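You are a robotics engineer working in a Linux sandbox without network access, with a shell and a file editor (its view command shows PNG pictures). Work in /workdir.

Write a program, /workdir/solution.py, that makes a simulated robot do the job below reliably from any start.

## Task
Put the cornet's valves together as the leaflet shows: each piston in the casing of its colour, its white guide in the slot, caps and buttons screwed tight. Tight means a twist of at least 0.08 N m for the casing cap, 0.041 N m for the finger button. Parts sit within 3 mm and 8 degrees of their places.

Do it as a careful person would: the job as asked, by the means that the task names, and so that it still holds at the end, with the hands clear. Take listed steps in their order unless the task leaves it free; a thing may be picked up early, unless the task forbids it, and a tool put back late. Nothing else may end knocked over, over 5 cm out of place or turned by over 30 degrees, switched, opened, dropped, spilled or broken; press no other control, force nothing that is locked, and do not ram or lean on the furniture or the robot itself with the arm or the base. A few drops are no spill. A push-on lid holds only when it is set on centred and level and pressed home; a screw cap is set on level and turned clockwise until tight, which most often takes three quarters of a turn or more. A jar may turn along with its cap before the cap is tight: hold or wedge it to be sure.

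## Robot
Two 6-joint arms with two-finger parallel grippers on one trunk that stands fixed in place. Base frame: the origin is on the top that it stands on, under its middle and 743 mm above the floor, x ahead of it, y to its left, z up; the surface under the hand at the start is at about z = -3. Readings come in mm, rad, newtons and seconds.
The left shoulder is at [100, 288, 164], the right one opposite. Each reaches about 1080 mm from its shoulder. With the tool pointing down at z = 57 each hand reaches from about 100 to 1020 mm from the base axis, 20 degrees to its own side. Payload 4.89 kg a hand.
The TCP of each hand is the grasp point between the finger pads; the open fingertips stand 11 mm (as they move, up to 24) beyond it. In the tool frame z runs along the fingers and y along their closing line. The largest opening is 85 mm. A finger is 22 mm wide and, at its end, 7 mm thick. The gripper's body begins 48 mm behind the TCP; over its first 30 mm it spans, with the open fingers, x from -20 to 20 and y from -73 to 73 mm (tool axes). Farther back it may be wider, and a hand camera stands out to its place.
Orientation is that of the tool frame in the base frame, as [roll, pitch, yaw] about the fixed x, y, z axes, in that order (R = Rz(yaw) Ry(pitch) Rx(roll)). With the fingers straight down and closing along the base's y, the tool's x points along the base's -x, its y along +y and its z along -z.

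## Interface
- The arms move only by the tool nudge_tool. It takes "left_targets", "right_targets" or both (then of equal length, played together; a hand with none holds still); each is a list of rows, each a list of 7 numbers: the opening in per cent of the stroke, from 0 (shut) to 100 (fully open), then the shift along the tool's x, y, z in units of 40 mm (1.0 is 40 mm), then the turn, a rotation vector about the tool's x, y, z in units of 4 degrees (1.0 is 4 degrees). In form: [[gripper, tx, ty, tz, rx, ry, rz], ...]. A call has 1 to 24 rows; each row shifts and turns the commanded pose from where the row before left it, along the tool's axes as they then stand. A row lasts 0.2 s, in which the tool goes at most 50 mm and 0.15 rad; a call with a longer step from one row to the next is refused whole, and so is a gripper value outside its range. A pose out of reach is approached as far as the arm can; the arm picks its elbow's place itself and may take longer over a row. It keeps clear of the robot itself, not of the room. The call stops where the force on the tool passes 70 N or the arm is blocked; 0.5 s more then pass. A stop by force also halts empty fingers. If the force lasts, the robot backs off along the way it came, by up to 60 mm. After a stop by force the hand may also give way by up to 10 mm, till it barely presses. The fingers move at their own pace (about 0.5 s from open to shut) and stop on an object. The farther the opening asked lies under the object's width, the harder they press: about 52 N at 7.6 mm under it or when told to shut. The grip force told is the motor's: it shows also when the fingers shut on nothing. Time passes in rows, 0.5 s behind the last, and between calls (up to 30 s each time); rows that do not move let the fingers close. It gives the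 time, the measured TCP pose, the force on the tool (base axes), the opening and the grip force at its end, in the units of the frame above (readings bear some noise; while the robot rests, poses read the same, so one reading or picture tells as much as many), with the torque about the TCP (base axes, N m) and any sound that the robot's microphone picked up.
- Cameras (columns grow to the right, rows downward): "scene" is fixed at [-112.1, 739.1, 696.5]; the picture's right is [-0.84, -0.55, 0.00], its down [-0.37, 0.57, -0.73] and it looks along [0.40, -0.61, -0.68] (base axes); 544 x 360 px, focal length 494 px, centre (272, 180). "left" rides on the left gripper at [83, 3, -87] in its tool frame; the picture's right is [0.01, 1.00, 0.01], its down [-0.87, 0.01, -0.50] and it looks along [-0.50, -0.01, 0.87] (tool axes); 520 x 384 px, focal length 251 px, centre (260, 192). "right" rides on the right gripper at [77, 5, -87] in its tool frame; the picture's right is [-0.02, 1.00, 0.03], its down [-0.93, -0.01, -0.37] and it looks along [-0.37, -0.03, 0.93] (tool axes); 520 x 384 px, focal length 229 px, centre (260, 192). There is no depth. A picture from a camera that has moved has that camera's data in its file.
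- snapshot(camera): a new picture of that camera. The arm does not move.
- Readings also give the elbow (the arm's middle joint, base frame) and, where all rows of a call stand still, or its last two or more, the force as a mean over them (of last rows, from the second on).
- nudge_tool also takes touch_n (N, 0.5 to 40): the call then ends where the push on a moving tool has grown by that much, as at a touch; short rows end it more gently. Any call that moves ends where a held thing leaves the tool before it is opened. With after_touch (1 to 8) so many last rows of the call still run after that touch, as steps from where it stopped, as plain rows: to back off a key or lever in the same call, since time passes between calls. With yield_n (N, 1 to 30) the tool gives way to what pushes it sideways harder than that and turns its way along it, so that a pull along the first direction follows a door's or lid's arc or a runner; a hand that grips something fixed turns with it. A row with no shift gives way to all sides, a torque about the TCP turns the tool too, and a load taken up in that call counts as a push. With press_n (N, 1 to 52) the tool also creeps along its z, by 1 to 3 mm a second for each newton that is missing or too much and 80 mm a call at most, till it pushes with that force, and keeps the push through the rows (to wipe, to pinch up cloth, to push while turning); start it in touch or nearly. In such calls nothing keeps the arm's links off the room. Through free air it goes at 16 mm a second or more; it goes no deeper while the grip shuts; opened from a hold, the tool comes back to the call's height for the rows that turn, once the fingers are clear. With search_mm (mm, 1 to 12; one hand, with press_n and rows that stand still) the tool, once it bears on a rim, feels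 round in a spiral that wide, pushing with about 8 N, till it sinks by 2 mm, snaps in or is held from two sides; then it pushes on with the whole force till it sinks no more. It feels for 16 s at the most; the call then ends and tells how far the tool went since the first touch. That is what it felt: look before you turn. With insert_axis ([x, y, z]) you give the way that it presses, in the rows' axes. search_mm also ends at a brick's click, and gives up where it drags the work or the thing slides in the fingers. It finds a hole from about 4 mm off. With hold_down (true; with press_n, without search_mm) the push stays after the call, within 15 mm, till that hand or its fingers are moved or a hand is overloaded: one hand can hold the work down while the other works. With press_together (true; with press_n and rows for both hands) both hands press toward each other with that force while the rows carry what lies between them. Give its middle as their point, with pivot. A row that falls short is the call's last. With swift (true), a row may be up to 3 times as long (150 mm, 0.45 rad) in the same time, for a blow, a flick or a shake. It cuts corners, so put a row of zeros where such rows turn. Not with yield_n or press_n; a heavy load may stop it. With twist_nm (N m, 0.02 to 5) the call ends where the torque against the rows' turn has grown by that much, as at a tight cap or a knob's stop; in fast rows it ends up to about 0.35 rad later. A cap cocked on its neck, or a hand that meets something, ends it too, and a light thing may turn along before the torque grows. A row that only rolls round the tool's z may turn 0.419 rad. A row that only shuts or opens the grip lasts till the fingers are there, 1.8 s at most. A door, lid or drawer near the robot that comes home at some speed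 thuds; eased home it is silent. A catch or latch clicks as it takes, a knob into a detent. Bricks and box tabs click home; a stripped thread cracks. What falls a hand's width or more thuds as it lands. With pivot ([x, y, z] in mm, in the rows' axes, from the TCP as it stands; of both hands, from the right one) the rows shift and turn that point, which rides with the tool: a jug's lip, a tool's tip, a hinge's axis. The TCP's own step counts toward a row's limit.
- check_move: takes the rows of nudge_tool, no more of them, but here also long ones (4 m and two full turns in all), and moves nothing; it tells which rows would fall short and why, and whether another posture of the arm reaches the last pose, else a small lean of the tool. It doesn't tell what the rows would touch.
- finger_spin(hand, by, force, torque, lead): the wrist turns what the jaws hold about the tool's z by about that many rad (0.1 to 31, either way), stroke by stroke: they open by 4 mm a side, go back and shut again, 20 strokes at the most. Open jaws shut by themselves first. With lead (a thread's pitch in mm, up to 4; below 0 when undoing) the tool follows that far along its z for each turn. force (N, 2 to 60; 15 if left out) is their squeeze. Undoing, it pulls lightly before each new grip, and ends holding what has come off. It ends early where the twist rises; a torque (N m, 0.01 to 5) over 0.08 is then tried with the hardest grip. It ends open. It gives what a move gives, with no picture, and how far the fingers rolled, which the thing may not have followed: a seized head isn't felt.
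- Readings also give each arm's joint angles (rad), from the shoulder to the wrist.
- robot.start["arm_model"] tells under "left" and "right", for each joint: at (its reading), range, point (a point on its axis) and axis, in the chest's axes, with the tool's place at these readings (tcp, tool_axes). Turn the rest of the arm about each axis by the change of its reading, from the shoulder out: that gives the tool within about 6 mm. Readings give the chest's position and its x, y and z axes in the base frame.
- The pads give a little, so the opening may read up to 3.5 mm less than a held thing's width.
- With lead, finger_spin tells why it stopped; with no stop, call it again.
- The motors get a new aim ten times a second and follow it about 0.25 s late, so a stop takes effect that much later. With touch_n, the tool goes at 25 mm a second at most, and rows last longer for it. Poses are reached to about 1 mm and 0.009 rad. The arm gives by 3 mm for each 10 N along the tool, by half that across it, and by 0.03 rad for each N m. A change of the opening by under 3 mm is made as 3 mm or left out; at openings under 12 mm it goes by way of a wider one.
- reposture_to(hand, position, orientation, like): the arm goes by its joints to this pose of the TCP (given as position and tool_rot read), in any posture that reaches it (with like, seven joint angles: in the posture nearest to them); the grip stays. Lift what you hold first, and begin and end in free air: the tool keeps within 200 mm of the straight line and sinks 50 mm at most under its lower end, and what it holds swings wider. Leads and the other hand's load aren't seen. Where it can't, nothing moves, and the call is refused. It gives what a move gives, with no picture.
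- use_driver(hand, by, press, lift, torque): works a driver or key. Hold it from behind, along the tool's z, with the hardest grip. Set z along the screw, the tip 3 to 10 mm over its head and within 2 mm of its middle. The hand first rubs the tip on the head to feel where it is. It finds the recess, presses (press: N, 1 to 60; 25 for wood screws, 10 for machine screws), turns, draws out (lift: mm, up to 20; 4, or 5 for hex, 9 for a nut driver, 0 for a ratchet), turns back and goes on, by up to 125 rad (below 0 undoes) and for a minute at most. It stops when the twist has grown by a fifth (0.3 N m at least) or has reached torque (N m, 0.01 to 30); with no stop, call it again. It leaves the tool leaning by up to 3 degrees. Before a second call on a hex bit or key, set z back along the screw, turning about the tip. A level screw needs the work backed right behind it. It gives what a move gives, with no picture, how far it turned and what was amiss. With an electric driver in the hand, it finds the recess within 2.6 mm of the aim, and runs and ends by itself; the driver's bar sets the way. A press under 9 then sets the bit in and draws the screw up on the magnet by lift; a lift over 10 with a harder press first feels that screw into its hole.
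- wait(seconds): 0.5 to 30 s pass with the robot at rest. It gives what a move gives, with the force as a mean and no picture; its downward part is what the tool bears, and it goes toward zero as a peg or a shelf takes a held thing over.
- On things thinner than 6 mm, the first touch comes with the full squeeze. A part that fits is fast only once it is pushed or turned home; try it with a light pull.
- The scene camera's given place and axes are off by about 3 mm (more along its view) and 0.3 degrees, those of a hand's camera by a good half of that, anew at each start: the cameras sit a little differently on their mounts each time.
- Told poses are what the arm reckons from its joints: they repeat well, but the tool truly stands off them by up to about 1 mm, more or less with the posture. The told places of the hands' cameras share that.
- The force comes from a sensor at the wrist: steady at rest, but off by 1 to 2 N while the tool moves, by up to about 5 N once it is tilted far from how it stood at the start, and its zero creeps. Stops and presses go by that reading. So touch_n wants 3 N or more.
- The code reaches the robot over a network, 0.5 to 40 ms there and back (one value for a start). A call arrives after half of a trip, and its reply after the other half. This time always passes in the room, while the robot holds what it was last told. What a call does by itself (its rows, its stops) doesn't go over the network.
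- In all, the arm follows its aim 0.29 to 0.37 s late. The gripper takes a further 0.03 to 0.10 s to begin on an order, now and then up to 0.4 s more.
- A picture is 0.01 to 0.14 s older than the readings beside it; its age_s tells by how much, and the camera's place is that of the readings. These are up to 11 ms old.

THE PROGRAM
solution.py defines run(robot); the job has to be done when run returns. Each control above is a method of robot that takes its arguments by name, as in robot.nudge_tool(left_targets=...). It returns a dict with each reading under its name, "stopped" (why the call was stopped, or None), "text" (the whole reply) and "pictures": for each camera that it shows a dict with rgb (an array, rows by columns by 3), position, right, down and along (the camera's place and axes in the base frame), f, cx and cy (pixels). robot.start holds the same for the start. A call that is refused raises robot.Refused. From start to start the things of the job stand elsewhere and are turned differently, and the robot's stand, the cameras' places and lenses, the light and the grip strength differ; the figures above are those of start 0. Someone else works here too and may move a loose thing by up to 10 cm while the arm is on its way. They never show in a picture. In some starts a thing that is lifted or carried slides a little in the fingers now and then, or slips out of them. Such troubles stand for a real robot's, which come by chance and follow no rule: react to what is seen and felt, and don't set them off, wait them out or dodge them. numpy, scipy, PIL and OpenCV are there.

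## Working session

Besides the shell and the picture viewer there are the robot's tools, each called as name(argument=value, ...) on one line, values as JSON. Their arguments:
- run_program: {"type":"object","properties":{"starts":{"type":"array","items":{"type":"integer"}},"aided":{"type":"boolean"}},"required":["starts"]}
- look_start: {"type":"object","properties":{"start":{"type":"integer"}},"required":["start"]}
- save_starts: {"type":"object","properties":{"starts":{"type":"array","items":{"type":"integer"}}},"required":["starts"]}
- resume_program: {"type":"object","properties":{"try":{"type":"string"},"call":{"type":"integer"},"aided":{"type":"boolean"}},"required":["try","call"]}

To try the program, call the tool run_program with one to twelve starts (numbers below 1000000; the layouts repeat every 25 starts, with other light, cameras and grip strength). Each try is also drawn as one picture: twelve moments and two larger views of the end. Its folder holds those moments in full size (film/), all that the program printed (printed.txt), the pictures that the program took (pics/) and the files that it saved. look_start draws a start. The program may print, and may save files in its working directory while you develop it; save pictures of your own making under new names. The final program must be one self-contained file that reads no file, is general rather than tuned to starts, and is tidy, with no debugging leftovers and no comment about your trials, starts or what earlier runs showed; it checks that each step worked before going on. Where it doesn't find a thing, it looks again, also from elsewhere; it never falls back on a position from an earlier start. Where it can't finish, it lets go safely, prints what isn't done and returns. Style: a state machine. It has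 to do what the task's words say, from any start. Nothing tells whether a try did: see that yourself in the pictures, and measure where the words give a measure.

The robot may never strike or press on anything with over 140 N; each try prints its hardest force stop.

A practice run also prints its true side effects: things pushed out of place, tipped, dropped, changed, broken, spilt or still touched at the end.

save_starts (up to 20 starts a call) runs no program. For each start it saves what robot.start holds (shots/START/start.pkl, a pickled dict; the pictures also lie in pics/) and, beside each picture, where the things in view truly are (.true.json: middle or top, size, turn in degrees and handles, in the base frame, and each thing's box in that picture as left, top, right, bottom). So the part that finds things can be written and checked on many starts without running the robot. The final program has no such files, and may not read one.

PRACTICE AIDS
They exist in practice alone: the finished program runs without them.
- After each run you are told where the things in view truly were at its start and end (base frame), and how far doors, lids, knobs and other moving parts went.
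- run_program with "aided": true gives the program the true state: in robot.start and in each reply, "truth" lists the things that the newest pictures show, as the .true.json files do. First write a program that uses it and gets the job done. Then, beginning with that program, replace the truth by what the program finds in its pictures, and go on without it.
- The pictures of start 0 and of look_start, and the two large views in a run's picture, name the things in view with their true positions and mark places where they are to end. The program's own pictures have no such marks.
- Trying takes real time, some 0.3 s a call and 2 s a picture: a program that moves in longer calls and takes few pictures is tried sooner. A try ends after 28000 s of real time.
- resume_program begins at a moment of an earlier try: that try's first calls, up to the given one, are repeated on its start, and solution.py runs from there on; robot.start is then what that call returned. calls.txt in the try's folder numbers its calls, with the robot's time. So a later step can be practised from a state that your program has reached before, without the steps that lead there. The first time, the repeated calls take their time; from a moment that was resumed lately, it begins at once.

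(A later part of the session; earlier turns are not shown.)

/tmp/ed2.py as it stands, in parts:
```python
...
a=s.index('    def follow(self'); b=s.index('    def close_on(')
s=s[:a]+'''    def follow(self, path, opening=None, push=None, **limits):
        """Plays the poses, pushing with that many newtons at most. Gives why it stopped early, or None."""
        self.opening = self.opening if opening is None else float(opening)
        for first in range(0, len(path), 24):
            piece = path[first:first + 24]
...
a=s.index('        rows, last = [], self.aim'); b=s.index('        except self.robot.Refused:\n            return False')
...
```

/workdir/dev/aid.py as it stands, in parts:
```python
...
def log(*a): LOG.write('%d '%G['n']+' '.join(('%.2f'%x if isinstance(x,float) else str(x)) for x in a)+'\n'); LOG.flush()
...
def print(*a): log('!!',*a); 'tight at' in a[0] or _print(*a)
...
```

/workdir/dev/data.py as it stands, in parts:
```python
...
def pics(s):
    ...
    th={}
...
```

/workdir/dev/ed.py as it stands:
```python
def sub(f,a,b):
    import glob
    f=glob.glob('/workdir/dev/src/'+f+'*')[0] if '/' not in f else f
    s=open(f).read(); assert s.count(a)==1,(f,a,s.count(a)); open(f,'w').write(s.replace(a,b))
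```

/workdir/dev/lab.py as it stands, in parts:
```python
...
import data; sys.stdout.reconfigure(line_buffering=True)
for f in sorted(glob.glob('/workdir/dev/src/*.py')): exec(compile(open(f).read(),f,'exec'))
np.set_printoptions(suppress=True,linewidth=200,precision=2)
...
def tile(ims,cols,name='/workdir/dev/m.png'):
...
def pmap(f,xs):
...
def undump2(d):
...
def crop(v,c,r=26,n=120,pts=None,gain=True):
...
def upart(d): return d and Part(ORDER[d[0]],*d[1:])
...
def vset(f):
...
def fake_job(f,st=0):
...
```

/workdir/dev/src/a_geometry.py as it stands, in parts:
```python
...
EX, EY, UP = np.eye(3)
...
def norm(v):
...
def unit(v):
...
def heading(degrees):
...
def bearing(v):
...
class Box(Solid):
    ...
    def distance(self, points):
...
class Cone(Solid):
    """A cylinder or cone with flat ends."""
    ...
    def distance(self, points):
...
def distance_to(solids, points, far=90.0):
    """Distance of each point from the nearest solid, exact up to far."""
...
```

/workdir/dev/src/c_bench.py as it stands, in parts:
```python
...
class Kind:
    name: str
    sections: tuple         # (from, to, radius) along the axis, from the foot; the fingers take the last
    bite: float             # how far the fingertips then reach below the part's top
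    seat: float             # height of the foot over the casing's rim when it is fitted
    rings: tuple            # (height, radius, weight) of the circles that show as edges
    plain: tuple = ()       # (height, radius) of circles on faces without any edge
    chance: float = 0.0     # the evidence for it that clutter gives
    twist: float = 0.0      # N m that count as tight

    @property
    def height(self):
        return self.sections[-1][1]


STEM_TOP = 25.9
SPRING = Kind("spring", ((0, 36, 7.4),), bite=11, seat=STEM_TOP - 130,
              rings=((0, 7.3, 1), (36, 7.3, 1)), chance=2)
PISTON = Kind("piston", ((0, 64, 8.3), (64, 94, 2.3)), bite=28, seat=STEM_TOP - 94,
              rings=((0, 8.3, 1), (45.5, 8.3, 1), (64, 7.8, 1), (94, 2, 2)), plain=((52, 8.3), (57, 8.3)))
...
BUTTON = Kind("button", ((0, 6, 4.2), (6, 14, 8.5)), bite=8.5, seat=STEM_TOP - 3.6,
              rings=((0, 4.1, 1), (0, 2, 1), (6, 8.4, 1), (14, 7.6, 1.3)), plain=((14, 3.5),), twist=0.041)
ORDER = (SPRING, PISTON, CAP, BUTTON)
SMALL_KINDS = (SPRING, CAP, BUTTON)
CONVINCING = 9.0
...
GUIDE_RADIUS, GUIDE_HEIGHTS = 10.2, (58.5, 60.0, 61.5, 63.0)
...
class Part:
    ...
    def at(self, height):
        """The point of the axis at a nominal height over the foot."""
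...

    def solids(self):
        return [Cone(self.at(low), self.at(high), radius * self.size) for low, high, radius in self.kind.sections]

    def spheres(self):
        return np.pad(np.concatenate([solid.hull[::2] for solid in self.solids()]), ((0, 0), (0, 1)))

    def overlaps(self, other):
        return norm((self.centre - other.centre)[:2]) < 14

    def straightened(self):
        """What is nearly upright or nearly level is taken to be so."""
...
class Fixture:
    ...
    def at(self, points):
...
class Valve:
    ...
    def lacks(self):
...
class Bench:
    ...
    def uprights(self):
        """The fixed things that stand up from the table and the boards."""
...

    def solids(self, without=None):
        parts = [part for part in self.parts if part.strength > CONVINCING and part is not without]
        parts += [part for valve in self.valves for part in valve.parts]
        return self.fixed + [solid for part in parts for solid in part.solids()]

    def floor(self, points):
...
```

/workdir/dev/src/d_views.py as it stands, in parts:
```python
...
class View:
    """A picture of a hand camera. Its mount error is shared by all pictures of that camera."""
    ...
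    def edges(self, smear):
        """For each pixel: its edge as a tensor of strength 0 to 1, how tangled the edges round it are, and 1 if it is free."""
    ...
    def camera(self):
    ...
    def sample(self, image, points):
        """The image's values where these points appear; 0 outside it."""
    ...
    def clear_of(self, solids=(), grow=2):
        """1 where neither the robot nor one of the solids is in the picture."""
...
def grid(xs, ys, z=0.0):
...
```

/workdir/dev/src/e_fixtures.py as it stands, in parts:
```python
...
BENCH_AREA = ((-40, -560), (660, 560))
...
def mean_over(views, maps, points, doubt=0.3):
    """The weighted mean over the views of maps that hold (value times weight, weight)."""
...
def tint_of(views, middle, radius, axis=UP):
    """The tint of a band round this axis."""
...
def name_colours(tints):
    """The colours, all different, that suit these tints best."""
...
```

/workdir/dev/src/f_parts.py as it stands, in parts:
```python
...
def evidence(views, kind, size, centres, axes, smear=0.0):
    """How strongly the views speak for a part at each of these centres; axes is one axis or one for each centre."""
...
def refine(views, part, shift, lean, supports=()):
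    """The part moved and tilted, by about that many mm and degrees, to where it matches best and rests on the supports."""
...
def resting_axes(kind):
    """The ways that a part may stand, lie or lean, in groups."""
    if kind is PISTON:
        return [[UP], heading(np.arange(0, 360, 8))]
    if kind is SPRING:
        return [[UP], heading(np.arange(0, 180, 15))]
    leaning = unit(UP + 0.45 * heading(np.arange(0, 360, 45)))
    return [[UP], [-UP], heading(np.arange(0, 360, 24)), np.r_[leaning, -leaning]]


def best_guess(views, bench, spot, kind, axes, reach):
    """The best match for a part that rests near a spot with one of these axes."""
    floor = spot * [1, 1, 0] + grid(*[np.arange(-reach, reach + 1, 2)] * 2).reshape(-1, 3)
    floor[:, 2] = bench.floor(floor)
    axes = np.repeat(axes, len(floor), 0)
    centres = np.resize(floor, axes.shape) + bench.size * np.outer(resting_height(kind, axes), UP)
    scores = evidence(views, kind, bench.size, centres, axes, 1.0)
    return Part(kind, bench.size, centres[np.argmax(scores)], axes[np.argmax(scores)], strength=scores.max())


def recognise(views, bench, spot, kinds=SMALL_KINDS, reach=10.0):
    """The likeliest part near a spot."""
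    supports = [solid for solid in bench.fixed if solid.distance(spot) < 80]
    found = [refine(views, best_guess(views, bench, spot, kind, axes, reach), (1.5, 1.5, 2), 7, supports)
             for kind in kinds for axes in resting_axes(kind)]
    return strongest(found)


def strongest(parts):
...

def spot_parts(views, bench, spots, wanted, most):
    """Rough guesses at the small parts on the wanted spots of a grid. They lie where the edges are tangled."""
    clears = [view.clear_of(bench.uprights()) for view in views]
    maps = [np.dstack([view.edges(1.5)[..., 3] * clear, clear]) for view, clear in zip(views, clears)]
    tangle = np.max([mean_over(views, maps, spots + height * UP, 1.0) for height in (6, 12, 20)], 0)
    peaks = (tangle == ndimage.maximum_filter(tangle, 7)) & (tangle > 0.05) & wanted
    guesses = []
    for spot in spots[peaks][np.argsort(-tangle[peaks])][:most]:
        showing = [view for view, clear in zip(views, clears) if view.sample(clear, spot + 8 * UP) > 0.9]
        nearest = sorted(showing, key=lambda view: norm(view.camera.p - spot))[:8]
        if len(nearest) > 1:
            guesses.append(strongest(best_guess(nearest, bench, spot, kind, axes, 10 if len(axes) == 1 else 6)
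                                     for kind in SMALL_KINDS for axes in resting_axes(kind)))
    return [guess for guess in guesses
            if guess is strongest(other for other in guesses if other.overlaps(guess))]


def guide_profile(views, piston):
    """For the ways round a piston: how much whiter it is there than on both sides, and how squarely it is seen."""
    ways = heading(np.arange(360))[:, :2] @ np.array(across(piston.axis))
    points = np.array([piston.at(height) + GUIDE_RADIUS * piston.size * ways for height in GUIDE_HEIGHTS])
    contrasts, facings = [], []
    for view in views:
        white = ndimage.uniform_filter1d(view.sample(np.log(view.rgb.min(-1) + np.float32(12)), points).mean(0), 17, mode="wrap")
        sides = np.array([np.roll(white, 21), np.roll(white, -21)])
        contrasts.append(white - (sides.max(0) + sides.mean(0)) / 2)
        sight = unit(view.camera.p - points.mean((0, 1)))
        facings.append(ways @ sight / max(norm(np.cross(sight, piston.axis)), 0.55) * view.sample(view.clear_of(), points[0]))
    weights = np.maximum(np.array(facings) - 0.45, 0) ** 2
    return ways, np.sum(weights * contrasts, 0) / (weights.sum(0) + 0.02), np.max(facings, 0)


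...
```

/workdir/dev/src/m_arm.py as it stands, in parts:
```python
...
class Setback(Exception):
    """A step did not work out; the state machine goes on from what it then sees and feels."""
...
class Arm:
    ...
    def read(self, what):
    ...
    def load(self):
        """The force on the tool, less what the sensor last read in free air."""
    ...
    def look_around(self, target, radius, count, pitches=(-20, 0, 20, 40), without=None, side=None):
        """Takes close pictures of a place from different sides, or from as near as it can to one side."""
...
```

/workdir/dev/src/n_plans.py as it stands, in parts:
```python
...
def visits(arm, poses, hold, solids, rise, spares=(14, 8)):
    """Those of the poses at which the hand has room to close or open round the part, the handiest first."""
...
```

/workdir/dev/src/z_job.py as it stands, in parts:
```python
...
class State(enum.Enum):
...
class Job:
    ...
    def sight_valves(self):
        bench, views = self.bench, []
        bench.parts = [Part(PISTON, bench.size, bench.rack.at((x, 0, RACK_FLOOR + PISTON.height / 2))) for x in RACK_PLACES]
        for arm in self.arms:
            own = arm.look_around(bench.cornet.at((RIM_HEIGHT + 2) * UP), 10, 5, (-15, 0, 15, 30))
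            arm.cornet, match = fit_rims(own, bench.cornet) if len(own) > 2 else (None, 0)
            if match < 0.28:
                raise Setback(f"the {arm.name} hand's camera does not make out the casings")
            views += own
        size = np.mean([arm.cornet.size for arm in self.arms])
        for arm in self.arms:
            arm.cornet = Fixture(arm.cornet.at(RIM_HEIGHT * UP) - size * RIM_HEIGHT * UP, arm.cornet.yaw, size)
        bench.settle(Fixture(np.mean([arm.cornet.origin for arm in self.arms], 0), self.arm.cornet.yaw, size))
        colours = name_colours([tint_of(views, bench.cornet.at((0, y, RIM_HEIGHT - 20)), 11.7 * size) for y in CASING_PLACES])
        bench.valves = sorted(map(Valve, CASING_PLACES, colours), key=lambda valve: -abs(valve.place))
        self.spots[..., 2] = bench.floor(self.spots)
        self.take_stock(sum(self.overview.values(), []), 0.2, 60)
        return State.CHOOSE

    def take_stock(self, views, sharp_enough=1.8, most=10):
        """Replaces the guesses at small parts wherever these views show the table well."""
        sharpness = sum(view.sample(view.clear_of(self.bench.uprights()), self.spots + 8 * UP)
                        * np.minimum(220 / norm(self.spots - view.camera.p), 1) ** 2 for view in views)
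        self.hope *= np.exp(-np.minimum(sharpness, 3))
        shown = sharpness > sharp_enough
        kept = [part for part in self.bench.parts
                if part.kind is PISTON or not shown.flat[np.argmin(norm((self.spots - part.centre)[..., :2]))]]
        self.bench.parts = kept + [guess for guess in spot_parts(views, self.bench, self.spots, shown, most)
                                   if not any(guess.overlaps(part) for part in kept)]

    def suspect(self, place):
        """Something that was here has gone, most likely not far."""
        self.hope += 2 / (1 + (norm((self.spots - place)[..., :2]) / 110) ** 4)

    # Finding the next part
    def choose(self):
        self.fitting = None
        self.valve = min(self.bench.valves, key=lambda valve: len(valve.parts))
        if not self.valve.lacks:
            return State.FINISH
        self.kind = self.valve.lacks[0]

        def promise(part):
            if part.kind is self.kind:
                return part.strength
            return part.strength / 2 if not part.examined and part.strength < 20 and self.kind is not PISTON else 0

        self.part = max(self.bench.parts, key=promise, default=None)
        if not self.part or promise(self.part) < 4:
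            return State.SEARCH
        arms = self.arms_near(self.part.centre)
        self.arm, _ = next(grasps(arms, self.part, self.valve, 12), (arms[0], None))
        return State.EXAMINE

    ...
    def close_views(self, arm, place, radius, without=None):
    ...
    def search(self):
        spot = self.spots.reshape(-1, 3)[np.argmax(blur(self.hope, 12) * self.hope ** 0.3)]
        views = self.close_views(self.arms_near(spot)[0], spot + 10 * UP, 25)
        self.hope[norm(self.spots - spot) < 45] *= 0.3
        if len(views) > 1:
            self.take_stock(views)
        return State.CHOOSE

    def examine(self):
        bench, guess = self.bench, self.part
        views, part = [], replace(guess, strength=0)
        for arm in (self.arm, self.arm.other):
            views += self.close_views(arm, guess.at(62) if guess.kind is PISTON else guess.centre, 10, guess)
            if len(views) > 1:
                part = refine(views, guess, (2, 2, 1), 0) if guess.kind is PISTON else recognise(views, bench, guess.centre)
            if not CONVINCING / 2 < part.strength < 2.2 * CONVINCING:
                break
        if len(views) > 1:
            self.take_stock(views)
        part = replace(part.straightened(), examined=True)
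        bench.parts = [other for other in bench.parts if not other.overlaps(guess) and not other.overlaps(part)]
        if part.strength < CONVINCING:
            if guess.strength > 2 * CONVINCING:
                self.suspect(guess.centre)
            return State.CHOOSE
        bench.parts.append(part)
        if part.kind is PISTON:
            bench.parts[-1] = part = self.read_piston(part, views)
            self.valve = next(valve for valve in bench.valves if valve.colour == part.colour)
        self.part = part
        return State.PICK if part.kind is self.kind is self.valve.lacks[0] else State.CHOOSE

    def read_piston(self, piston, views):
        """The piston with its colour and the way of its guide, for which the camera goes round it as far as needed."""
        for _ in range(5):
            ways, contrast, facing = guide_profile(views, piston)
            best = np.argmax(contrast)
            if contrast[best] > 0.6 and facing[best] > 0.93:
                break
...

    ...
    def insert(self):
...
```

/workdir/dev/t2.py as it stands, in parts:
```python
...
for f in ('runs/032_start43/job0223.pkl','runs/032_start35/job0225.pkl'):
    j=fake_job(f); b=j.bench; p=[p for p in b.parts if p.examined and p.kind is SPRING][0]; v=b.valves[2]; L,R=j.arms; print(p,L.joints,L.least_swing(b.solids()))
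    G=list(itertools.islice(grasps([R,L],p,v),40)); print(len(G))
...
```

```bash
cd /workdir && python3 - <<'E'
import sys; sys.path.insert(0,'dev')
from ed import sub
sub('f_','''    leaning = unit(UP + 0.45 * heading(np.arange(0, 360, 45)))
    return [[UP], [-UP], heading(np.arange(0, 360, 24)), np.r_[leaning, -leaning]]
''','''    lying, leaning = heading(np.arange(0, 360, 24)), unit(UP + 0.45 * heading(np.arange(0, 360, 45)))
    return [[UP], [-UP], lying, np.r_[leaning, -leaning]] + [unit(UP + 1.3 * lying)] * (kind is BUTTON)
''')
sub('f_','''def best_guess(views, bench, spot, kind, axes, reach):
    """The best match for a part that rests near a spot with one of these axes."""
    floor = spot * [1, 1, 0] + grid(*[np.arange(-reach, reach + 1, 2)] * 2).reshape(-1, 3)
''','''def best_guess(views, bench, spot, kind, axes, step):
    """The best match for a part that rests near a spot with one of these axes."""
    around = grid(*[np.arange(-12, 13, step)] * 2)
    floor = spot * [1, 1, 0] + around[norm(around) < 11.5]
''')
sub('f_','''def recognise(views, bench, spot, kinds=SMALL_KINDS, reach=10.0):
    """The likeliest part near a spot."""
    supports = [solid for solid in bench.fixed if solid.distance(spot) < 80]
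    found = [refine(views, best_guess(views, bench, spot, kind, axes, reach), (1.5, 1.5, 2), 7, supports)
             for kind in kinds for axes in resting_axes(kind)]
    return strongest(found)
''','''def recognise(views, bench, spot, hasty=False):
    """The likeliest small part near a spot."""
    supports = [solid for solid in bench.fixed if solid.distance(spot) < 80]
    guesses = [best_guess(views, bench, spot, kind, axes, 3 if hasty else 2) for kind in SMALL_KINDS for axes in resting_axes(kind)]
    if hasty:
        guesses = [strongest(guesses)]
        if guesses[0].strength < -5:
            return guesses[0]
    return strongest(refine(views, guess, (1.5, 1.5, 2), 7, supports) for guess in guesses)
''')
s=open('dev/src/f_parts.py').read(); a=s.index('def spot_parts'); b=s.index('def guide_profile')
s=s[:a]+'''def tangled_spots(views, clears, spots, wanted):
    """Those of the wanted spots of a grid where the edges are most tangled, as they are on the small parts."""
    maps = [np.dstack([view.edges(1.5)[..., 3] * clear, clear]) for view, clear in zip(views, clears)]
    tangle = np.max([mean_over(views, maps, spots + height * UP, 1.0) for height in (6, 12, 20)], 0)
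    peaks = (tangle == ndimage.maximum_filter(tangle, 7)) & (tangle > 0.05) & wanted
    return list(spots[peaks][np.argsort(-tangle[peaks])][:30 + 3 * len(views)])


def guess_at(views, clears, bench, spot):
    """What may lie near a spot. It counts for less where few views show it."""
    showing = [view for view, clear in zip(views, clears) if view.sample(clear, spot + 8 * UP) > 0.9]
    guess = recognise(sorted(showing or views, key=lambda view: norm(view.camera.p - spot))[:6], bench, spot, hasty=True)
    return replace(guess, strength=guess.strength * np.clip((len(showing) - 1) / 3, 0, 1))


'''+s[b:]; open('dev/src/f_parts.py','w').write(s)
s=open('dev/src/z_job.py').read(); a=s.index('    def take_stock'); b=s.index('    def suspect')
s=s[:a]+'''    def take_stock(self, views, sharp_enough=0.8):
        """Adds guesses at the small parts that the views show, and forgets those that they show to be gone."""
        bench = self.bench
        clears = [view.clear_of(bench.uprights()) for view in views]

        def sharpness(points):
            return sum(view.sample(clear, points) * np.minimum(220 / norm(points - view.camera.p), 1) ** 2 for view, clear in zip(views, clears))

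        shown = sharpness(self.spots + 8 * UP)
        self.hope *= np.exp(-np.minimum(shown, 2))
        parts = [part for part in bench.parts if part.kind is PISTON or not part.strength or sharpness(part.centre) < 2.5
                 or guess_at(views, clears, bench, part.centre - 6 * UP).strength > CONVINCING / 2]
        guesses = [guess_at(views, clears, bench, spot) for spot in tangled_spots(views, clears, self.spots, shown > sharp_enough)]
        bench.parts = []
        for part in sorted(parts + [guess for guess in guesses if guess.strength > 2], key=lambda part: -part.strength - 15 * part.examined):
            if not any(part.overlaps(other) for other in bench.parts):
                bench.parts.append(part)

'''+s[b:]; open('dev/src/z_job.py','w').write(s)
sub('z_','''        self.take_stock(sum(self.overview.values(), []), 0.2, 60)
''','''        self.hope *= distance_to(bench.uprights(), self.spots + 8 * UP) > 5
        self.take_stock(sum(self.overview.values(), []), 0.2)
''')
E
cat > dev/t_det.py <<'E'
exec(open('dev/lab.py').read())
def one(d):
    j=fake_job(sorted(glob.glob(d+'/job*.pkl'))[0]); V=[undump2(x) for x in pickle.load(open(d+'/overview.pkl','rb')).values()]; t0=time.process_time()
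    j.bench.parts=[p for p in j.bench.parts if p.kind is PISTON]; j.take_stock(V,0.2); R=j.bench.parts[3:]
    T=list({tuple(t['centre']):t for v in V for t in v.truth if t['name'].split()[-1] in('spring','cap','button')}.values()); o=''
    for i,p in enumerate(R):
        t=[t for t in T if norm((p.centre-t['centre'])[:2])<12]
        if t: o+=' [%s%s>%s%s/%d]'%(t[0]['name'].split()[1][0],t[0]['tilt'] or '',p.kind.name[0],int(p.straightened().tilt) or '',p.strength); T.remove(t[0])
        elif i<15: o+=' %s%d/%d'%(p.kind.name[0],p.tilt,p.strength)
    print(d[5:],o,'n',len(R),'MISSED' if T else '',[(t['name'],t['centre']) for t in T],'%.1f'%(time.process_time()-t0)); View.edges.cache_clear()
pmap(one,[os.path.dirname(f) for f in sorted(glob.glob('runs/035*/overview.pkl'))]+['runs/032_start%d'%s for s in(27,29,39,45)]+glob.glob('runs/029_*'))
E
OMP_NUM_THREADS=1 python3 dev/t_det.py 2>&1 | cut -c1-330
```

```text
035_start30  [c>c/82] [c>c/70] [s>s/45] [c26>c25/40] [b>b9/40] [s>s/38] [s>s/36] [b>b18/27] [b90>b90/23] c101/11 b53/8 c90/8 s89/8 b0/8 s89/7 n 31  [] 15.2
035_start31  [c>c/78] [c>c/72] [c>c/62] [b>b/43] [b>b23/43] [s>s/41] [s>s/39] [b>b/37] [s>s/36] s89/17 s86/13 s89/9 c98/9 b52/8 s85/7 n 28  [] 15.9
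035_start32  [c>c/70] [c>c/62] [c>c/60] [b>b/51] [b>b/47] [s>s/45] [b>b23/44] [s>s/38] [s>s/33] s89/15 s94/11 c97/10 b52/7 c89/6 c83/6 n 30  [] 15.2
035_start33  [c>c/66] [c>c/62] [b>b/52] [b>b19/47] [s>s/40] [s>s/38] [s>s/37] [c>c180/35] [b>b24/34] c94/9 s89/8 b53/6 s90/6 s90/6 b52/5 n 30  [] 15.8
035_start34  [c>c/50] [b>b/42] [b>b23/41] [s>s/40] [s>s/39] [s>s11/36] [c>c19/35] [c>c158/13] s95/12 c92/9 b52/7 s94/6 c88/6 c87/6 b52/6 [b90>s90/3] n 25  [] 15.1
035_start35  [c>c/51] [c>c/44] [s>s/41] [s>s/36] [b>b15/36] [b>b19/35] [c>c180/29] [b>b34/28] [s>s/26] c83/14 s91/11 b52/8 b155/8 b2/7 s86/7 n 21  [] 14.6
035_start52  [c>c/79] [c>c/64] [c>c/53] [b>b/50] [b>b31/40] [s>s/36] [s>s/32] [s>s/28] [b90>s/18] c90/15 c89/14 c91/12 s103/12 b179/11 c89/11 n 27  [] 15.2
035_start43  [c>c/79] [c>c/62] [c>c/57] [b>b/51] [s>s/49] [s>s/45] [b>b/44] [b>b24/40] [s>s/37] c81/13 s89/11 s86/10 s87/10 b53/8 b52/8 n 33  [] 16.2
035_start62  [c>c/50] [c>c10/48] [s>s/48] [c>c/46] [b>b24/43] [s>s/39] [b>b/38] [s>s/37] [b180>b180/26] s69/13 b52/7 c81/7 c96/6 c105/5 b0/5 n 27  [] 14.5
032_start27  [c>c/59] [c>c10/58] [b>b/47] [s>s/46] [s>s/43] [b>b34/42] [c>c/40] [s>s/36] c89/18 [b90>s/18] c88/13 c88/10 s90/10 s90/10 s89/8 n 39  [] 16.1
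032_start29  [c>c/61] [c>c/60] [c>c/53] [b>b/48] [b>b/44] [b>b/43] [s>s/42] [s>s/40] [s>s/39] c89/19 c90/15 c91/12 c93/9 c80/9 c89/8 n 24  [] 14.8
032_start39  [c>c/63] [c>c/48] [b>b16/47] [b>b24/42] [s>s/42] [s>s/41] [c23>c16/38] [s>s/36] [b180>b180/29] s100/13 s98/12 c97/11 s91/9 b179/8 s90/7 n 33  [] 16.3
032_start45  [c>c/58] [c>c/57] [b>b14/46] [s>s/45] [c>c13/43] [b>b12/40] [s>s/39] [b>b/36] [s>s/35] s82/14 s91/12 b52/7 b25/7 s89/7 b52/7 n 38  [] 15.7
029_start1  [c>c/66] [c>c/55] [c>c/48] [b>b/48] [s>s/46] [s>s/42] [b>b/41] [s>s/33] s89/12 s89/9 c145/8 s89/8 s89/6 s89/6 s88/5 [b>s90/4] n 29  [] 15.4
029_start8  [c>c/77] [c>c/62] [c>c/54] [b>b/52] [b>b9/45] [b>b/43] [s>s/42] [s>s/41] [s>s/38] b52/12 c93/8 s89/8 b52/7 s106/7 b54/6 n 30  [] 15.5
029_start18  [c>c/53] [b>b/50] [b>b24/44] [b>b22/44] [s>s/43] [c>c/39] [s>s/35] [c>c180/34] [s>s/30] c88/12 b52/8 s89/8 b51/7 s91/4 c89/4 n 25  [] 15.3
029_start20  [c>c/74] [c>c/68] [c>c/58] [s>s/49] [s>s/48] [b>b23/45] [b>b9/45] [s>s/44] [b>b/42] s90/17 s86/14 c94/7 b25/7 b0/7 s90/6 n 39  [] 15.5
```

```bash
cd /workdir && python3 - <<'E'
import sys; sys.path.insert(0,'dev')
from ed import sub
sub('c_','''        return norm((self.centre - other.centre)[:2]) < 14
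''','''        return min(solid.distance(a.centre) for a, b in ((self, other), (other, self)) for solid in b.solids()) < 6
''')
sub('c_','''    def solids(self):
        return [Cone(self.at(low)''','''    @property
    def credit(self):
        return self.strength + 1.5 * CONVINCING * self.examined

    @functools.cached_property
    def solids(self):
        return [Cone(self.at(low)''')
import re,glob
for f in glob.glob('dev/src/*.py'):
    s=open(f).read(); s=s.replace('part.solids()','part.solids').replace('b.solids())','b.solids)').replace('for solid in self.solids()]','for solid in self.solids]'); open(f,'w').write(s)
sub('c_','if part.strength > CONVINCING and part is not without','if part.credit > 2 * CONVINCING and part is not without')
sub('f_','''        return [[UP], heading(np.arange(0, 360, 8))]
''','''        return [[UP]] + [unit(heading(np.arange(0, 360, 8)) + slope * UP) for slope in (0, 0.2, -0.2, 0.6)]
''')
sub('f_','''    scores = evidence(views, kind, bench.size, centres, axes, 1.0)
    return Part(kind, bench.size, centres[np.argmax(scores)], axes[np.argmax(scores)], strength=scores.max())
''','''    centres -= 10 * (kind is PISTON) * axes * [1, 1, 0]       # what catches the eye is its coloured end
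    scores = evidence(views, kind, bench.size, centres, axes, 1.0) - math.log(len(axes) / len(floor))
    return Part(kind, bench.size, centres[np.argmax(scores)], axes[np.argmax(scores)], strength=scores.max())
''')
sub('f_','''def recognise(views, bench, spot, hasty=False):
    """The likeliest small part near a spot."""''','''def recognise(views, bench, spot, kinds, hasty=False):
    """The likeliest part near a spot."""''')
sub('f_','for kind in SMALL_KINDS for axes in resting_axes(kind)]\n    if hasty','for kind in kinds for axes in resting_axes(kind)]\n    if hasty')
sub('f_','guesses[0].strength < -5','guesses[0].strength < -7')
E
grep -n "solids()" dev/src/*.py | cut -c1-150; cut -c1-150 runs/029_start8/log.txt | grep -v "sinks\|tw " | sed -n '30,75p'
```

```text
dev/src/m_arm.py:151:        solids = self.bench.solids()
dev/src/m_arm.py:187:        hand, solids = self.hand(self.gap, self.held), self.bench.solids()
dev/src/m_arm.py:231:        solids, hand = self.bench.solids(), self.hand(self.gap, self.held)
dev/src/m_arm.py:275:        hand, solids = self.hand(FULL_OPENING), self.bench.solids()
dev/src/z_job.py:220:        for visit in itertools.islice(fittings(arm, arm.held, self.valve, self.bench.solids()), 8):
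dev/src/z_job.py:236:        arm, solids, spots = self.arm, self.bench.solids(), free_spots(self.arm)
216   rec spring[319.5 -20.1   7.2] T1 s39 | true valve spring [-0.5  0.1 -0.2] T0 Y88.0
216 PICK right t327 cpu28
222   close True 14.00 13.78 38.0 [-0.2 -0.6  0.4]
223 CARRY right t347 cpu28
227   hand spring[-1.  -0.  30.5] T179 s39 -> [0. 0. 0.] 0.00 miss [ 0.5 -1.7 -1.8] | true valve spring [0.1 0.2 0.1] T0 Y3.0
227 INSERT right t352 cpu28
233 RELEASE right t361 cpu28
235 CHOOSE piston red piston[185.4 259.7  44.8] T0 s999
235 EXAMINE left t363 cpu28
257   views left 4 [185.4 259.7  58.8] | true blue piston [ -0.4   0.3 -13.8] T0 Y-65.0
261   piston piston[185.3 260.5  44.6] T0 s42 blue g-156 | true blue piston [-0.3 -0.5  0.4] T0 Y-65.0
261 PICK left t410 cpu30
268   close True 4.30 4.29 93.7 [ 1.1 -0.4  0.4]
269 CARRY left t432 cpu30
273   hand piston[ 0.4  0.  48.8] T179 s42 blue g-174 -> [0. 0. 0.] 0.00 miss [-2.9  1.4 -0.5] | true blue piston [-0.1  0.4  0.7] T0 Y-84.0
273 INSERT left t437 cpu30
280 RELEASE left t451 cpu30
282 CHOOSE piston red piston[236.5 264.5  44.8] T0 s999
282 EXAMINE left t455 cpu30
303   views left 4 [236.5 264.5  58.8] | true red piston [ -0.5   0.5 -13.8] T0 Y-50.0
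303   piston piston[236.6 265.3  45.4] T0 s43 red g-140 | true red piston [-0.6 -0.3 -0.4] T0 Y-50.0
303 PICK left t495 cpu32
309   close True 4.30 4.29 93.1 [ 0.7 -0.3  0.3]
310 CARRY left t513 cpu32
314   hand piston[ 2.6 -0.  51.6] T180 s43 red g-40 -> [0. 0. 0.] 0.00 miss [0.8 0.2 1.5] | true red piston [-1.5  0.3 -0.3] T0 Y-84.0
314 INSERT left t518 cpu32
318 RELEASE left t529 cpu32
320 CHOOSE piston green piston[287.6 269.2  44.8] T0 s999
320 EXAMINE left t532 cpu32
338   views left 4 [287.6 269.2  58.8] | true green piston [ -0.6   1.8 -13.8] T0 Y-135.0
342   piston piston[287.6 270.1  45. ] T0 s56 green g137 | true green piston [-0.6  0.9  0. ] T0 Y-135.0
342 PICK left t562 cpu34
348   close True 3.90 4.29 93.5 [ 0.9  0.1 -0.6]
349 CARRY left t578 cpu34
353   hand piston[ 2.8 -0.  52.1] T180 s56 green g43 -> [0. 0. 0.] 0.00 miss [0.4 0.1 1.5] | true green piston [-1.3  0.4 -0.4] T0 Y-88.0
353 INSERT left t583 cpu34
394 !! Setback: the guide of the green piston does not go into its slot.
394 RECOVER left t645 cpu34
395 SET_DOWN left t648 cpu34
397 !! Setback: the left arm was stopped on its way: the arm fell short.
397 RECOVER left t652 cpu34
398 SET_DOWN left t653 cpu34
403 CHOOSE piston green piston[499.9 260.6  33.6] T0 s56 green g92
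403 EXAMINE left t663 cpu34
420   views left 4 [499.8 260.6  47.6] | true green piston [ -4.8   7.4 -50.6] T90 Y-135.0
420 CHOOSE piston green button[ 348.  -351.     5.6] T180 s2
```

```bash
cd /workdir && python3 - <<'E'
import sys; sys.path.insert(0,'dev')
from ed import sub
sub('f_','''def guess_at(views, clears, bench, spot):''','''def guess_at(views, clears, bench, spot, kinds):''')
sub('f_','[:6], bench, spot, hasty=True)','[:6], bench, spot, kinds, hasty=True)')
sub('f_','''    return strongest(refine(views, guess, (1.5, 1.5, 2), 7, supports) for guess in guesses)
''','''    return strongest(refine(views, guess, (1.5, 1.5, 2), 2.5 if guess.kind is PISTON else 7, supports) for guess in guesses)
''')
E
cat > dev/t_pis.py <<'E'
exec(open('dev/lab.py').read())
def one(f):
    V,place,b=vset(f)
    if len(V)<2: return
    g=grid(*(np.arange(low, high, 3) for low, high in zip(*BENCH_AREA))); g[...,2]=b.floor(g); t0=time.process_time()
    T=[t for v in V for t in v.truth if t['name']=='green piston']
    clears=[v.clear_of(b.uprights()) for v in V]; sh=lambda p: sum(v.sample(c,p)*np.minimum(220/norm(p-v.camera.p),1)**2 for v,c in zip(V,clears))
    G=sorted([guess_at(V,clears,b,s,[PISTON]) for s in tangled_spots(V,clears,g,sh(g+8*UP)>.8)],key=lambda p:-p.strength)
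    c=lambda p:norm(tint_of(V,p.at(54),8.3*p.size,p.axis)-tint_of(V,p.at(30),8.3*p.size,p.axis))
    print(f[-8:-4],'sharp %.1f'%sh(np.array([495,268,0.])),'%.0fs'%(time.process_time()-t0),' '.join('%sT%d/%d/%.2f'%('*%.0f*'%norm(p.centre-T[0]['centre']) if T and norm(p.centre-T[0]['centre'])<50 else '',p.tilt,p.strength,c(p)) for p in G[:7])); View.edges.cache_clear()
fs=[f for f in sorted(glob.glob('runs/029_start8/views*.pkl')) if int(f[-8:-4])>=420]
near=[f for f in fs[:80] if norm(pickle.load(open(f,'rb'))['place']-[495,268,0])<230]
pmap(one,near[:10]+fs[1:7])
E
OMP_NUM_THREADS=1 python3 dev/t_pis.py
```

```text
0436 sharp 4.0 9s *2*T90/64/0.41 *2*T90/64/0.41 *44*T90/28/0.23 T101/9/0.06 T100/6/0.03 T101/6/0.01 T90/5/0.04
0420 sharp 4.0 9s *2*T89/72/0.42 *2*T89/72/0.42 T90/9/0.01 T79/8/0.05 T102/6/0.01 T98/6/0.02 T77/5/0.01
0606 sharp 2.5 5s *2*T89/43/0.39 T82/12/0.05 T89/0/0.08 T79/0/0.04 T98/-2/0.03 T90/-2/0.04 T59/-2/0.06
0453 sharp 3.2 8s *2*T89/67/0.42 *2*T90/47/0.42 T78/5/0.02 T90/5/0.01 *45*T88/2/0.01 T77/2/0.01 T78/1/0.05
0665 sharp 2.2 5s *9*T90/9/0.27 T89/8/0.04 T90/6/0.02 T90/5/0.27 *42*T100/5/0.01 *7*T89/5/0.35 T90/4/0.18
0978 sharp 1.8 7s *8*T91/8/0.35 T89/6/0.08 *5*T99/6/0.40 T90/6/0.01 T97/3/0.00 T92/2/0.03 T85/2/0.01
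0895 sharp 4.0 10s *1*T89/63/0.42 *44*T90/35/0.25 *28*T89/34/0.02 *2*T90/24/0.44 *1*T89/21/0.42 T101/9/0.00 T99/8/0.08
1105 sharp 1.0 1s *11*T89/4/0.15 T100/2/0.25 *25*T78/0/0.14 *41*T98/0/0.04 T101/0/0.00 T102/0/0.01 T59/-5/0.07
1032 sharp 3.3 7s *2*T89/69/0.41 *2*T89/50/0.40 *28*T90/33/0.01 T90/4/0.00 T91/2/0.02 T78/0/0.02 T98/0/0.02
0436 sharp 4.0 9s *2*T90/64/0.41 *2*T90/64/0.41 *44*T90/28/0.23 T101/9/0.06 T100/6/0.03 T101/6/0.01 T90/5/0.04
0472 sharp 0.4 2s T90/6/0.00 T104/5/0.06 *12*T101/0/0.24 T87/0/0.00 T101/0/0.21 T90/-2/0.01 T101/-3/0.00
0453 sharp 3.2 8s *2*T89/67/0.42 *2*T90/47/0.42 T78/5/0.02 T90/5/0.01 *45*T88/2/0.01 T77/2/0.01 T78/1/0.05
0493 sharp 0.0 4s T2/2/0.01 T98/1/0.01 T0/1/0.02 T100/1/0.17 T78/0/0.29 T100/-1/0.01 T100/-2/0.04
0532 sharp 0.0 8s T90/7/0.02 T89/7/0.02 T90/5/0.01 T90/5/0.01 T90/4/0.01 T99/4/0.08 T90/3/0.01
```

```bash
cd /workdir && python3 - <<'E'
import sys; sys.path.insert(0,'dev')
from ed import sub
sub('z_','''Adds guesses at the small parts that''','''Adds guesses at the parts that''')
sub('z_','''                 or guess_at(views, clears, bench, part.centre - 6 * UP).strength > CONVINCING / 2]
        guesses = [guess_at(views, clears, bench, spot) for spot in tangled_spots(views, clears, self.spots, shown > sharp_enough)]
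''','''                 or guess_at(views, clears, bench, part.centre, SMALL_KINDS).strength > CONVINCING]
        kinds = SMALL_KINDS if sum(part.kind is PISTON for part in bench.sure_parts()) >= len(bench.valves) else ORDER
        guesses = [guess_at(views, clears, bench, spot, kinds) for spot in tangled_spots(views, clears, self.spots, shown > sharp_enough)]
''')
sub('z_','''        bench.parts = []
        for part in sorted(parts + [guess for guess in guesses if guess.strength > 2], key=lambda part: -part.strength - 15 * part.examined):
            if not any(part.overlaps(other) for other in bench.parts):
                bench.parts.append(part)
''','''        bench.parts = []
        for part in sorted(parts + [guess for guess in guesses if guess.strength > 2], key=lambda part: -part.credit):
            if not any(part.overlaps(other) for other in bench.parts):
                bench.parts.append(part)
''')
sub('c_','''    def solids(self, without=None):
        parts = [part for part in self.parts if part.credit > 2 * CONVINCING and part is not without]
        parts += [part for valve in self.valves for part in valve.parts]
        return self.fixed + [solid for part in parts for solid in part.solids]
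''','''    def sure_parts(self):
        return [part for part in self.parts if part.credit > 2 * CONVINCING] + [part for valve in self.valves for part in valve.parts]

    def solids(self, without=None):
        return self.fixed + [solid for part in self.sure_parts() if part is not without for solid in part.solids]

    def note(self, part, instead_of=None):
        """Takes a loose part in the place of whatever was thought to be there."""
        self.parts = [other for other in self.parts if other is not instead_of and not other.overlaps(part)] + [part]
''')
sub('z_','''        self.hope += 2 / (1 + (norm((self.spots - place)[..., :2]) / 110) ** 4)
''','''        self.hope += (self.hope > 0) * 2 / (1 + (norm((self.spots - place)[..., :2]) / 110) ** 4)
''')
sub('z_','''not part.examined and part.strength < 20 and self.kind is not PISTON else 0
''','''not part.examined and part.strength < 28 and PISTON not in (part.kind, self.kind) else 0
''')
sub('z_','''        if not self.part or promise(self.part) < 4:
''','''        if not self.part or promise(self.part) < (2 * CONVINCING if self.hope.max() > 1.2 else 6 - self.visits[State.SEARCH] / 5):
''')
s=open('dev/src/z_job.py').read(); a=s.index('    def examine'); b=s.index('    def read_piston')
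s=s[:a]+'''    def examine(self):
        bench, guess = self.bench, self.part
        views, part = [], replace(guess, strength=0)
        for arm in (self.arm, self.arm.other):
            views += self.close_views(arm, guess.at(62) if guess.kind is PISTON else guess.centre, 10, guess)
            if len(views) > 1 and guess.kind is PISTON:
                part = refine(views, guess, (2, 2, 1), 2 * bool(guess.tilt))
            elif len(views) > 1:
                part = recognise(views, bench, guess.centre, SMALL_KINDS).straightened()
            if not CONVINCING / 2 < part.strength < 2.2 * CONVINCING:
                break
        if part.strength < CONVINCING:
            part = replace(guess, strength=0)
            if guess.credit > 2 * CONVINCING:
                self.suspect(guess.centre)
        self.part = replace(part, examined=True)
        bench.note(self.part, guess)
        self.take_stock(views)
        if self.part.strength and part.kind is PISTON:
            self.part = self.read_piston(self.part, views)
            self.valve = next(valve for valve in bench.valves if valve.colour == self.part.colour)
        bench.note(self.part)
        return State.PICK if part.strength and part.kind is self.kind is self.valve.lacks[0] else State.CHOOSE

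'''+s[b:]; open('dev/src/z_job.py','w').write(s)
sub('z_','''        if len(views) > 1:
            self.take_stock(views)
        return State.CHOOSE
''','''        self.take_stock(views)
        return State.CHOOSE
''')
sub('z_','''        bench = self.bench
        clears = [''','''        if len(views) < 2:
            return
        bench = self.bench
        clears = [''')
E
ls runs/035_start35/guide* ; awk '$1>=300 && $1<=406' runs/035_start35/log.txt | cut -c1-150 | head -20; ls runs/035_start35/pics | sed -n '60,80p' | tr '\n' ' '
```

```text
runs/035_start35/guide0258.pkl
runs/035_start35/guide0343.pkl
runs/035_start35/guide0404.pkl
305   views left 4 [253.  290.7  68.7] | true green piston [ -2.   -0.7 -14.7] T0 Y-137.0
325 !! Setback: the piston's guide was not seen.
325 RECOVER left t526 cpu35 mem446
326 CHOOSE piston red piston[311.6 294.   52.7] T0 s999
326 EXAMINE left t527 cpu35 mem446
343   views left 4 [311.6 294.   68.7] | true red piston [ -1.6  -1.  -14.7] T0 Y-52.0
343   piston piston[310.4 292.7  54.7] T0 s33 red g-144 | true red piston [-0.4  0.3 -0.7] T0 Y-52.0
343 PICK left t554 cpu37 mem446
349   close True 4.80 4.91 53.4 [ 0.4 -0.4  0.9]
350 CARRY left t574 cpu37 mem446
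354   hand piston[-0.2  0.  45.6] T179 s33 red g-36 -> [0. 0. 0.] 0.00 miss [-0.1  0.2  0.5] | true red piston [-1.  -0.5 -1. ] T0 Y-85.0
354 INSERT left t579 cpu37 mem446
356   sinks True to -10.00 at -10.8 [0. 0.] 0.00 [-0.4 -0.3  2.5]
357     slide -23.3 0.00 [-0.5  0.   2.3] [-0.1  0.   0. ]
358     slide -54.1 0.00 [-0.9  0.1  2.5] [-0.2  0.   0. ]
359     press -66.50 12.50 -> -66.4* 0.00 [-0.6  0.2  1.4]
359 RELEASE left t594 cpu37 mem446
361 CHECK left t597 cpu37 mem446
365    proud -1.24 True [-0.5 -1.   1.3] 0.00
366 CHOOSE piston green piston[251.6 289.3  54.4] T0 s26
1039_left.png 103_left.json 103_left.png 1045_left.json 1045_left.png 1049_left.json 1049_left.png 1054_left.json 1054_left.png 1060_right.json 1060_right.png 1064_right.json 1064_right.png 1068_right.json 1068_right.png 1072_right.json 1072_right.png 1076_right.json 1076_right.png 1081_right.json 1081_right.png 
```

```bash
cd /workdir && python3 - <<'E'
import sys; sys.path.insert(0,'dev')
from ed import sub
sub('c_','''        tilt = 90 * round(self.tilt / 90)
        return replace(self, axis=unit(self.axis * ([1, 1, 0] if tilt == 90 else UP))) if abs(self.tilt - tilt) < 8 else self
''','''        tilt = 90 * round(self.tilt / 90)
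        if abs(self.tilt - tilt) > min(8, 250 / self.kind.height):
            return self
        return replace(self, axis=unit(self.axis * ([1, 1, 0] if tilt == 90 else UP)))
''')
sub('z_','SMALL_KINDS).straightened()','SMALL_KINDS)')
sub('z_','self.part = replace(part, examined=True)','self.part = replace(part.straightened(), examined=True)')
sub('z_','''        """The piston with its colour and the way of its guide, for which the camera goes round it as far as needed."""
''','''        """The piston with its colour and, if it stands, the way of its guide, for which the camera goes round it."""
        piston = replace(piston, colour=name_colours([tint_of(views, piston.at(52), 8.3 * piston.size, piston.axis)])[0], guide=None)
        if piston.tilt > 20:
            return piston
''')
sub('z_','''        colour, = name_colours([tint_of(views, piston.at(52), 8.3 * piston.size, piston.axis)])
        return replace(piston, colour=colour, guide=ways[best])''','''        return replace(piston, guide=ways[best])''')
sub('n_','''    if kind.twist and hold.tilt < 172:''','''    if kind.twist and hold.tilt < 172 or kind is PISTON and hold.guide is None:''')
sub('z_','State.SEARCH: 25, State.EXAMINE: 30','State.SEARCH: 28, State.EXAMINE: 50')
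E
cat > dev/t_g.py <<'E'
exec(open('dev/lab.py').read())
ims=[]
for f in('0305','0384','0343'):
    fs=glob.glob('runs/035_start35/views%s*.pkl'%f[:3])
    V,place,b=vset(fs[0]); g=min((p for p in b.parts if p.kind is PISTON),key=lambda p:norm(p.centre-place)); p=refine(V,g,(2,2,1),0)
    w,c,fa=guide_profile(V,p); i=np.argmax(c); print(fs,p.centre,p.strength,bearing(w[i]),c[i],fa[i],[int(bearing(v.camera.p-p.centre)) for v in V])
    ims+=[crop(v,p.at(60),22,150,np.array([p.at(60)+GUIDE_RADIUS*p.size*x for x in w[::6]])) for v in V]
d=pickle.load(open('runs/035_start35/guide0404.pkl','rb')); V=[undump2(x) for x in d['views']]; p=upart(d['part'])
for n in range(4,len(V)+1):
    w,c,fa=guide_profile(V[:n],p); i=np.argmax(c); print(n,bearing(w[i]),c[i],fa[i],int(bearing(V[n-1].camera.p-p.centre)))
ims+=[crop(v,p.at(60),22,150,np.array([p.at(60)+GUIDE_RADIUS*p.size*x for x in w[::6]])) for v in V[4:]]
tile(ims,6)
E
OMP_NUM_THREADS=1 python3 dev/t_g.py
```

```text
['runs/035_start35/views0305.pkl'] [251.61 289.31  54.4 ] 25.800424017868533 110.1985531233203 0.38073102117395213 0.6361883571621708 [59, -164, -43, -134]
['runs/035_start35/views0384.pkl'] [251.63 289.19  53.78] 40.464082228817446 146.1985545957437 0.8308636369994244 0.6502350845839294 [-164, -13, -89, 45]
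['runs/035_start35/views0343.pkl'] [310.4  292.66  54.71] 33.345068983882285 -143.8014437467118 1.640119295080306 0.987845010115711 [60, 177, -134, -43]
4 146.19855402386315 0.8308636726406884 0.6502350974882549 45
5 134.1985540238632 0.8785791890302725 0.6513361922314863 151
6 133.19855402386318 1.0765517999553564 0.6796735085745932 135
7 133.19855402386318 1.1555410636959345 0.6796735085745932 135
8 133.19855402386318 1.1044747283817493 0.6796735085745932 136
```

View /workdir/dev/m.png

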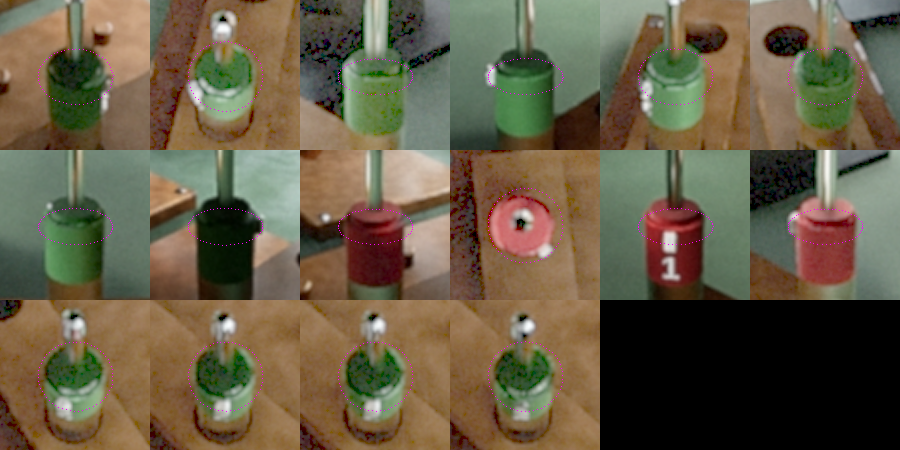

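```bash
cd /workdir && python3 - <<'E'
import sys; sys.path.insert(0,'dev')
from ed import sub
sub('z_','''        for _ in range(5):
            ways, contrast, facing = guide_profile(views, piston)
            best = np.argmax(contrast)
            if contrast[best] > 0.6 and facing[best] > 0.93:
                break
            side = ways[best if contrast[best] > 0.45 and facing[best] <= 0.93 else np.argmin(facing)]
            views = views + self.arm.look_around(piston.at(62), 10, 1, (-40, -20, 0, 20, 40), piston, side + 0.7 * UP)
        if contrast[best] < 0.4:
            raise Setback("the piston's guide was not seen")
        return replace(piston, guide=ways[best])''','''        for attempt in range(6):
            ways, contrast, facing = guide_profile(views, piston)
            best = np.argmax(contrast)
            if contrast[best] > 0.6 - 0.04 * attempt and facing[best] > 0.93 - 0.15 * attempt:
                return replace(piston, guide=ways[best])
            side = ways[best if contrast[best] > 0.6 or attempt % 2 else np.argmin(facing)]
            views = views + self.arm.look_around(piston.at(62), 10, 1, (-40, -20, 0, 20, 40), piston, side + 0.7 * UP)
        raise Setback("the piston's guide was not seen")''')
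E
ls shots | tr '\n' ' '; time OMP_NUM_THREADS=1 python3 dev/t_plan.py | cut -c1-330
```

```text
0 1 10 11 12 13 14 15 16 17 18 19 2 20 21 22 23 24 3 4 5 6 7 8 9 1: sR sL sR pL pL pL cR cL[T0 lean0 pitch0 pinch[ 0. -3.]] cL bL bR[T0 lean10 pitch10 pinch[-0. -5.] stage(0, 0)](8s) bR
0: sL sL sL pR pR pR cL cL cL bR[T0 lean10 pitch10 pinch[-0. -5.] stage(0, 0)](8s) bR bR
2: sL sR sR pL pL pL cL cR cR bL[T0 lean0 pitch0 pinch[-2. -4.]] bR bL[T90 lean30 pitch60 pinch[-4. -3.] stage(0, 1.5)](10s)
3: sL sL sR[T0 lean40 pitch40 pinch[-0. -6.]] pR pR[T0 lean10 pitch10 pinch[ -0. -15.]] pR cL[T0 lean10 pitch10 pinch[-0. -3.] stage(0, 0)](4s) cL bL[T90 lean70 pitch20 pinch[ 4. -3.] stage(90, 0)](9s) bR bR[T90 lean80 pitch10 pinch[ 0. -5.] stage(90, 0)](7s)
4: sR sL sL pL pL pR cL[T0 lean10 pitch10 pinch[ 0. -3.] stage(0, 0)](8s) cR cR[T0 lean10 pitch10 pinch[ 0. -3.] stage(0, 0)](7s) bL bR[T0 lean20 pitch20 pinch[-0. -4.] stage(0, 0)](9s) bR
5: sL sL sL pL pL pL cR cR[T24 lean50 pitch27 pinch[ 7. -3.] stage(0, 0)](8s) cL bR[T0 lean0 pitch0 pinch[-9. -5.]] bR[T180 lean120 pitch60 pinch[-9. -2.] stage(100, 2.5)](5s) bR[T0 lean10 pitch10 pinch[ 4. -5.] stage(0, 0)](9s)
6: sL sL sL pL pL pR cR cR cR bR bL[T0 lean20 pitch20 pinch[-0. -4.] stage(0, 0)](10s) bR
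8: sL sR sL pL pL pL cR cR cL bL bL bR
7: sR sL sL pL pL pR cL cR cR[T0 lean0 pitch0 pinch[-7. -3.]] bL bR bR
10: sR[T0 lean10 pitch10 pinch[ 0. -6.]] sL sL pL pL pL cL cL cR bL bR bR[T0 lean10 pitch10 pinch[ 0. -5.] stage(0, 0)](7s)
9: sL sL sL pR[T0 lean0 pitch0 pinch[  0. -14.]] pL[T0 lean0 pitch0 pinch[  0. -14.]] pL[T0 lean0 pitch0 pinch[  0. -14.]] cR[T0 lean30 pitch30 pinch[ 9. -4.] stage(0, 0)](4s) cR cR bL bR bL[T90 lean70 pitch20 pinch[ 0. -3.] stage(90, 0)](9s)
11: sR sL sL pL pL pR cL cL cR bL[T0 lean20 pitch20 pinch[ 0. -5.] stage(0, 0)](5s) bL bR[T0 lean10 pitch10 pinch[-0. -5.] stage(0, 0)](7s)
13: sL sR[T0 lean20 pitch20 pinch[ 0. -5.]] sL[T0 lean10 pitch10 pinch[-0. -5.]] pL pL pL cR cL cR[T0 lean0 pitch0 pinch[-4. -3.]] bL bL bR
12: sL sL sR pL[T0 lean0 pitch0 pinch[  0. -14.]] pL[T0 lean0 pitch0 pinch[  0. -14.]] pR[T0 lean0 pitch0 pinch[  0. -14.]] cR[T0 lean10 pitch10 pinch[ 0. -3.] stage(0, 0)](7s) cR cL bR[T180 lean120 pitch60 pinch[-9. -3.] stage(100, 2.5)](7s) bR bL
15: sR sL sL pL pL pL cR cR[T0 lean0 pitch0 pinch[ 4. -3.]] cR bR[T180 lean120 pitch60 pinch[-9. -3.] stage(100, 2.5)](8s) bL bR
14: sL sL sL pL pL pL cR[T24 lean50 pitch26 pinch[ 7. -3.] stage(0, 0)](8s) cR cR bR[T180 lean120 pitch60 pinch[-9. -2.] stage(100, 2.5)](7s) bR bR
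17: sR sR sR pL pL pL cL cR cR bR bL[T0 lean10 pitch10 pinch[ 2. -4.] stage(0, 0)](11s) bR
18: sR[T0 lean10 pitch10 pinch[ 0. -5.]] sL sL pL pL pL cL cR cR bL bR bR
16: sR[T0 lean10 pitch10 pinch[ 0. -6.]] sR sR pL pL pL cR cR cR bL[T0 lean10 pitch10 pinch[-7. -4.] stage(0, 0)](8s) bL bL[T0 lean30 pitch30 pinch[ 2. -4.] stage(0, 0)](8s)
19: sL sL sL pL pL pL cL cR cL[T0 lean10 pitch10 pinch[-0. -3.] stage(0, 0)](4s) bR[T0 lean0 pitch0 pinch[ 4. -4.]] bR bR
21: sL sR sR pL pL pL cL cR cL bR bL b!!NONE[ 256.22 -210.23    0.45](9s)
20: sL sL sL pL pL pL cL cR cR bL[T0 lean10 pitch10 pinch[-0. -4.] stage(0, 0)](9s) bL bR
22: sL sL sL pL pL pL cL cR[T25 lean0 pitch25 pinch[-0. -4.]] cL[T0 lean20 pitch20 pinch[ 7. -3.] stage(0, 0)](4s) bR bL bL[T0 lean0 pitch0 pinch[ 0. -3.]]
23: sL sL sR pL pL pL cR cR cR bL bR[T90 lean30 pitch60 pinch[-4. -2.] stage(0, 1.5)](8s) bL
24: sL sR[T90 lean100 pitch10 pinch[ 0. -3.] stage(90, 0)](6s) sR pL pR pL cR cR cL[T25 lean40 pitch21 pinch[ 7. -3.] stage(0, 0)](8s) bR bL b!!NONE[232.7  -51.79  11.3 ](12s)
real	2m37.643s
user	4m46.356s
sys	0m0.584s
```

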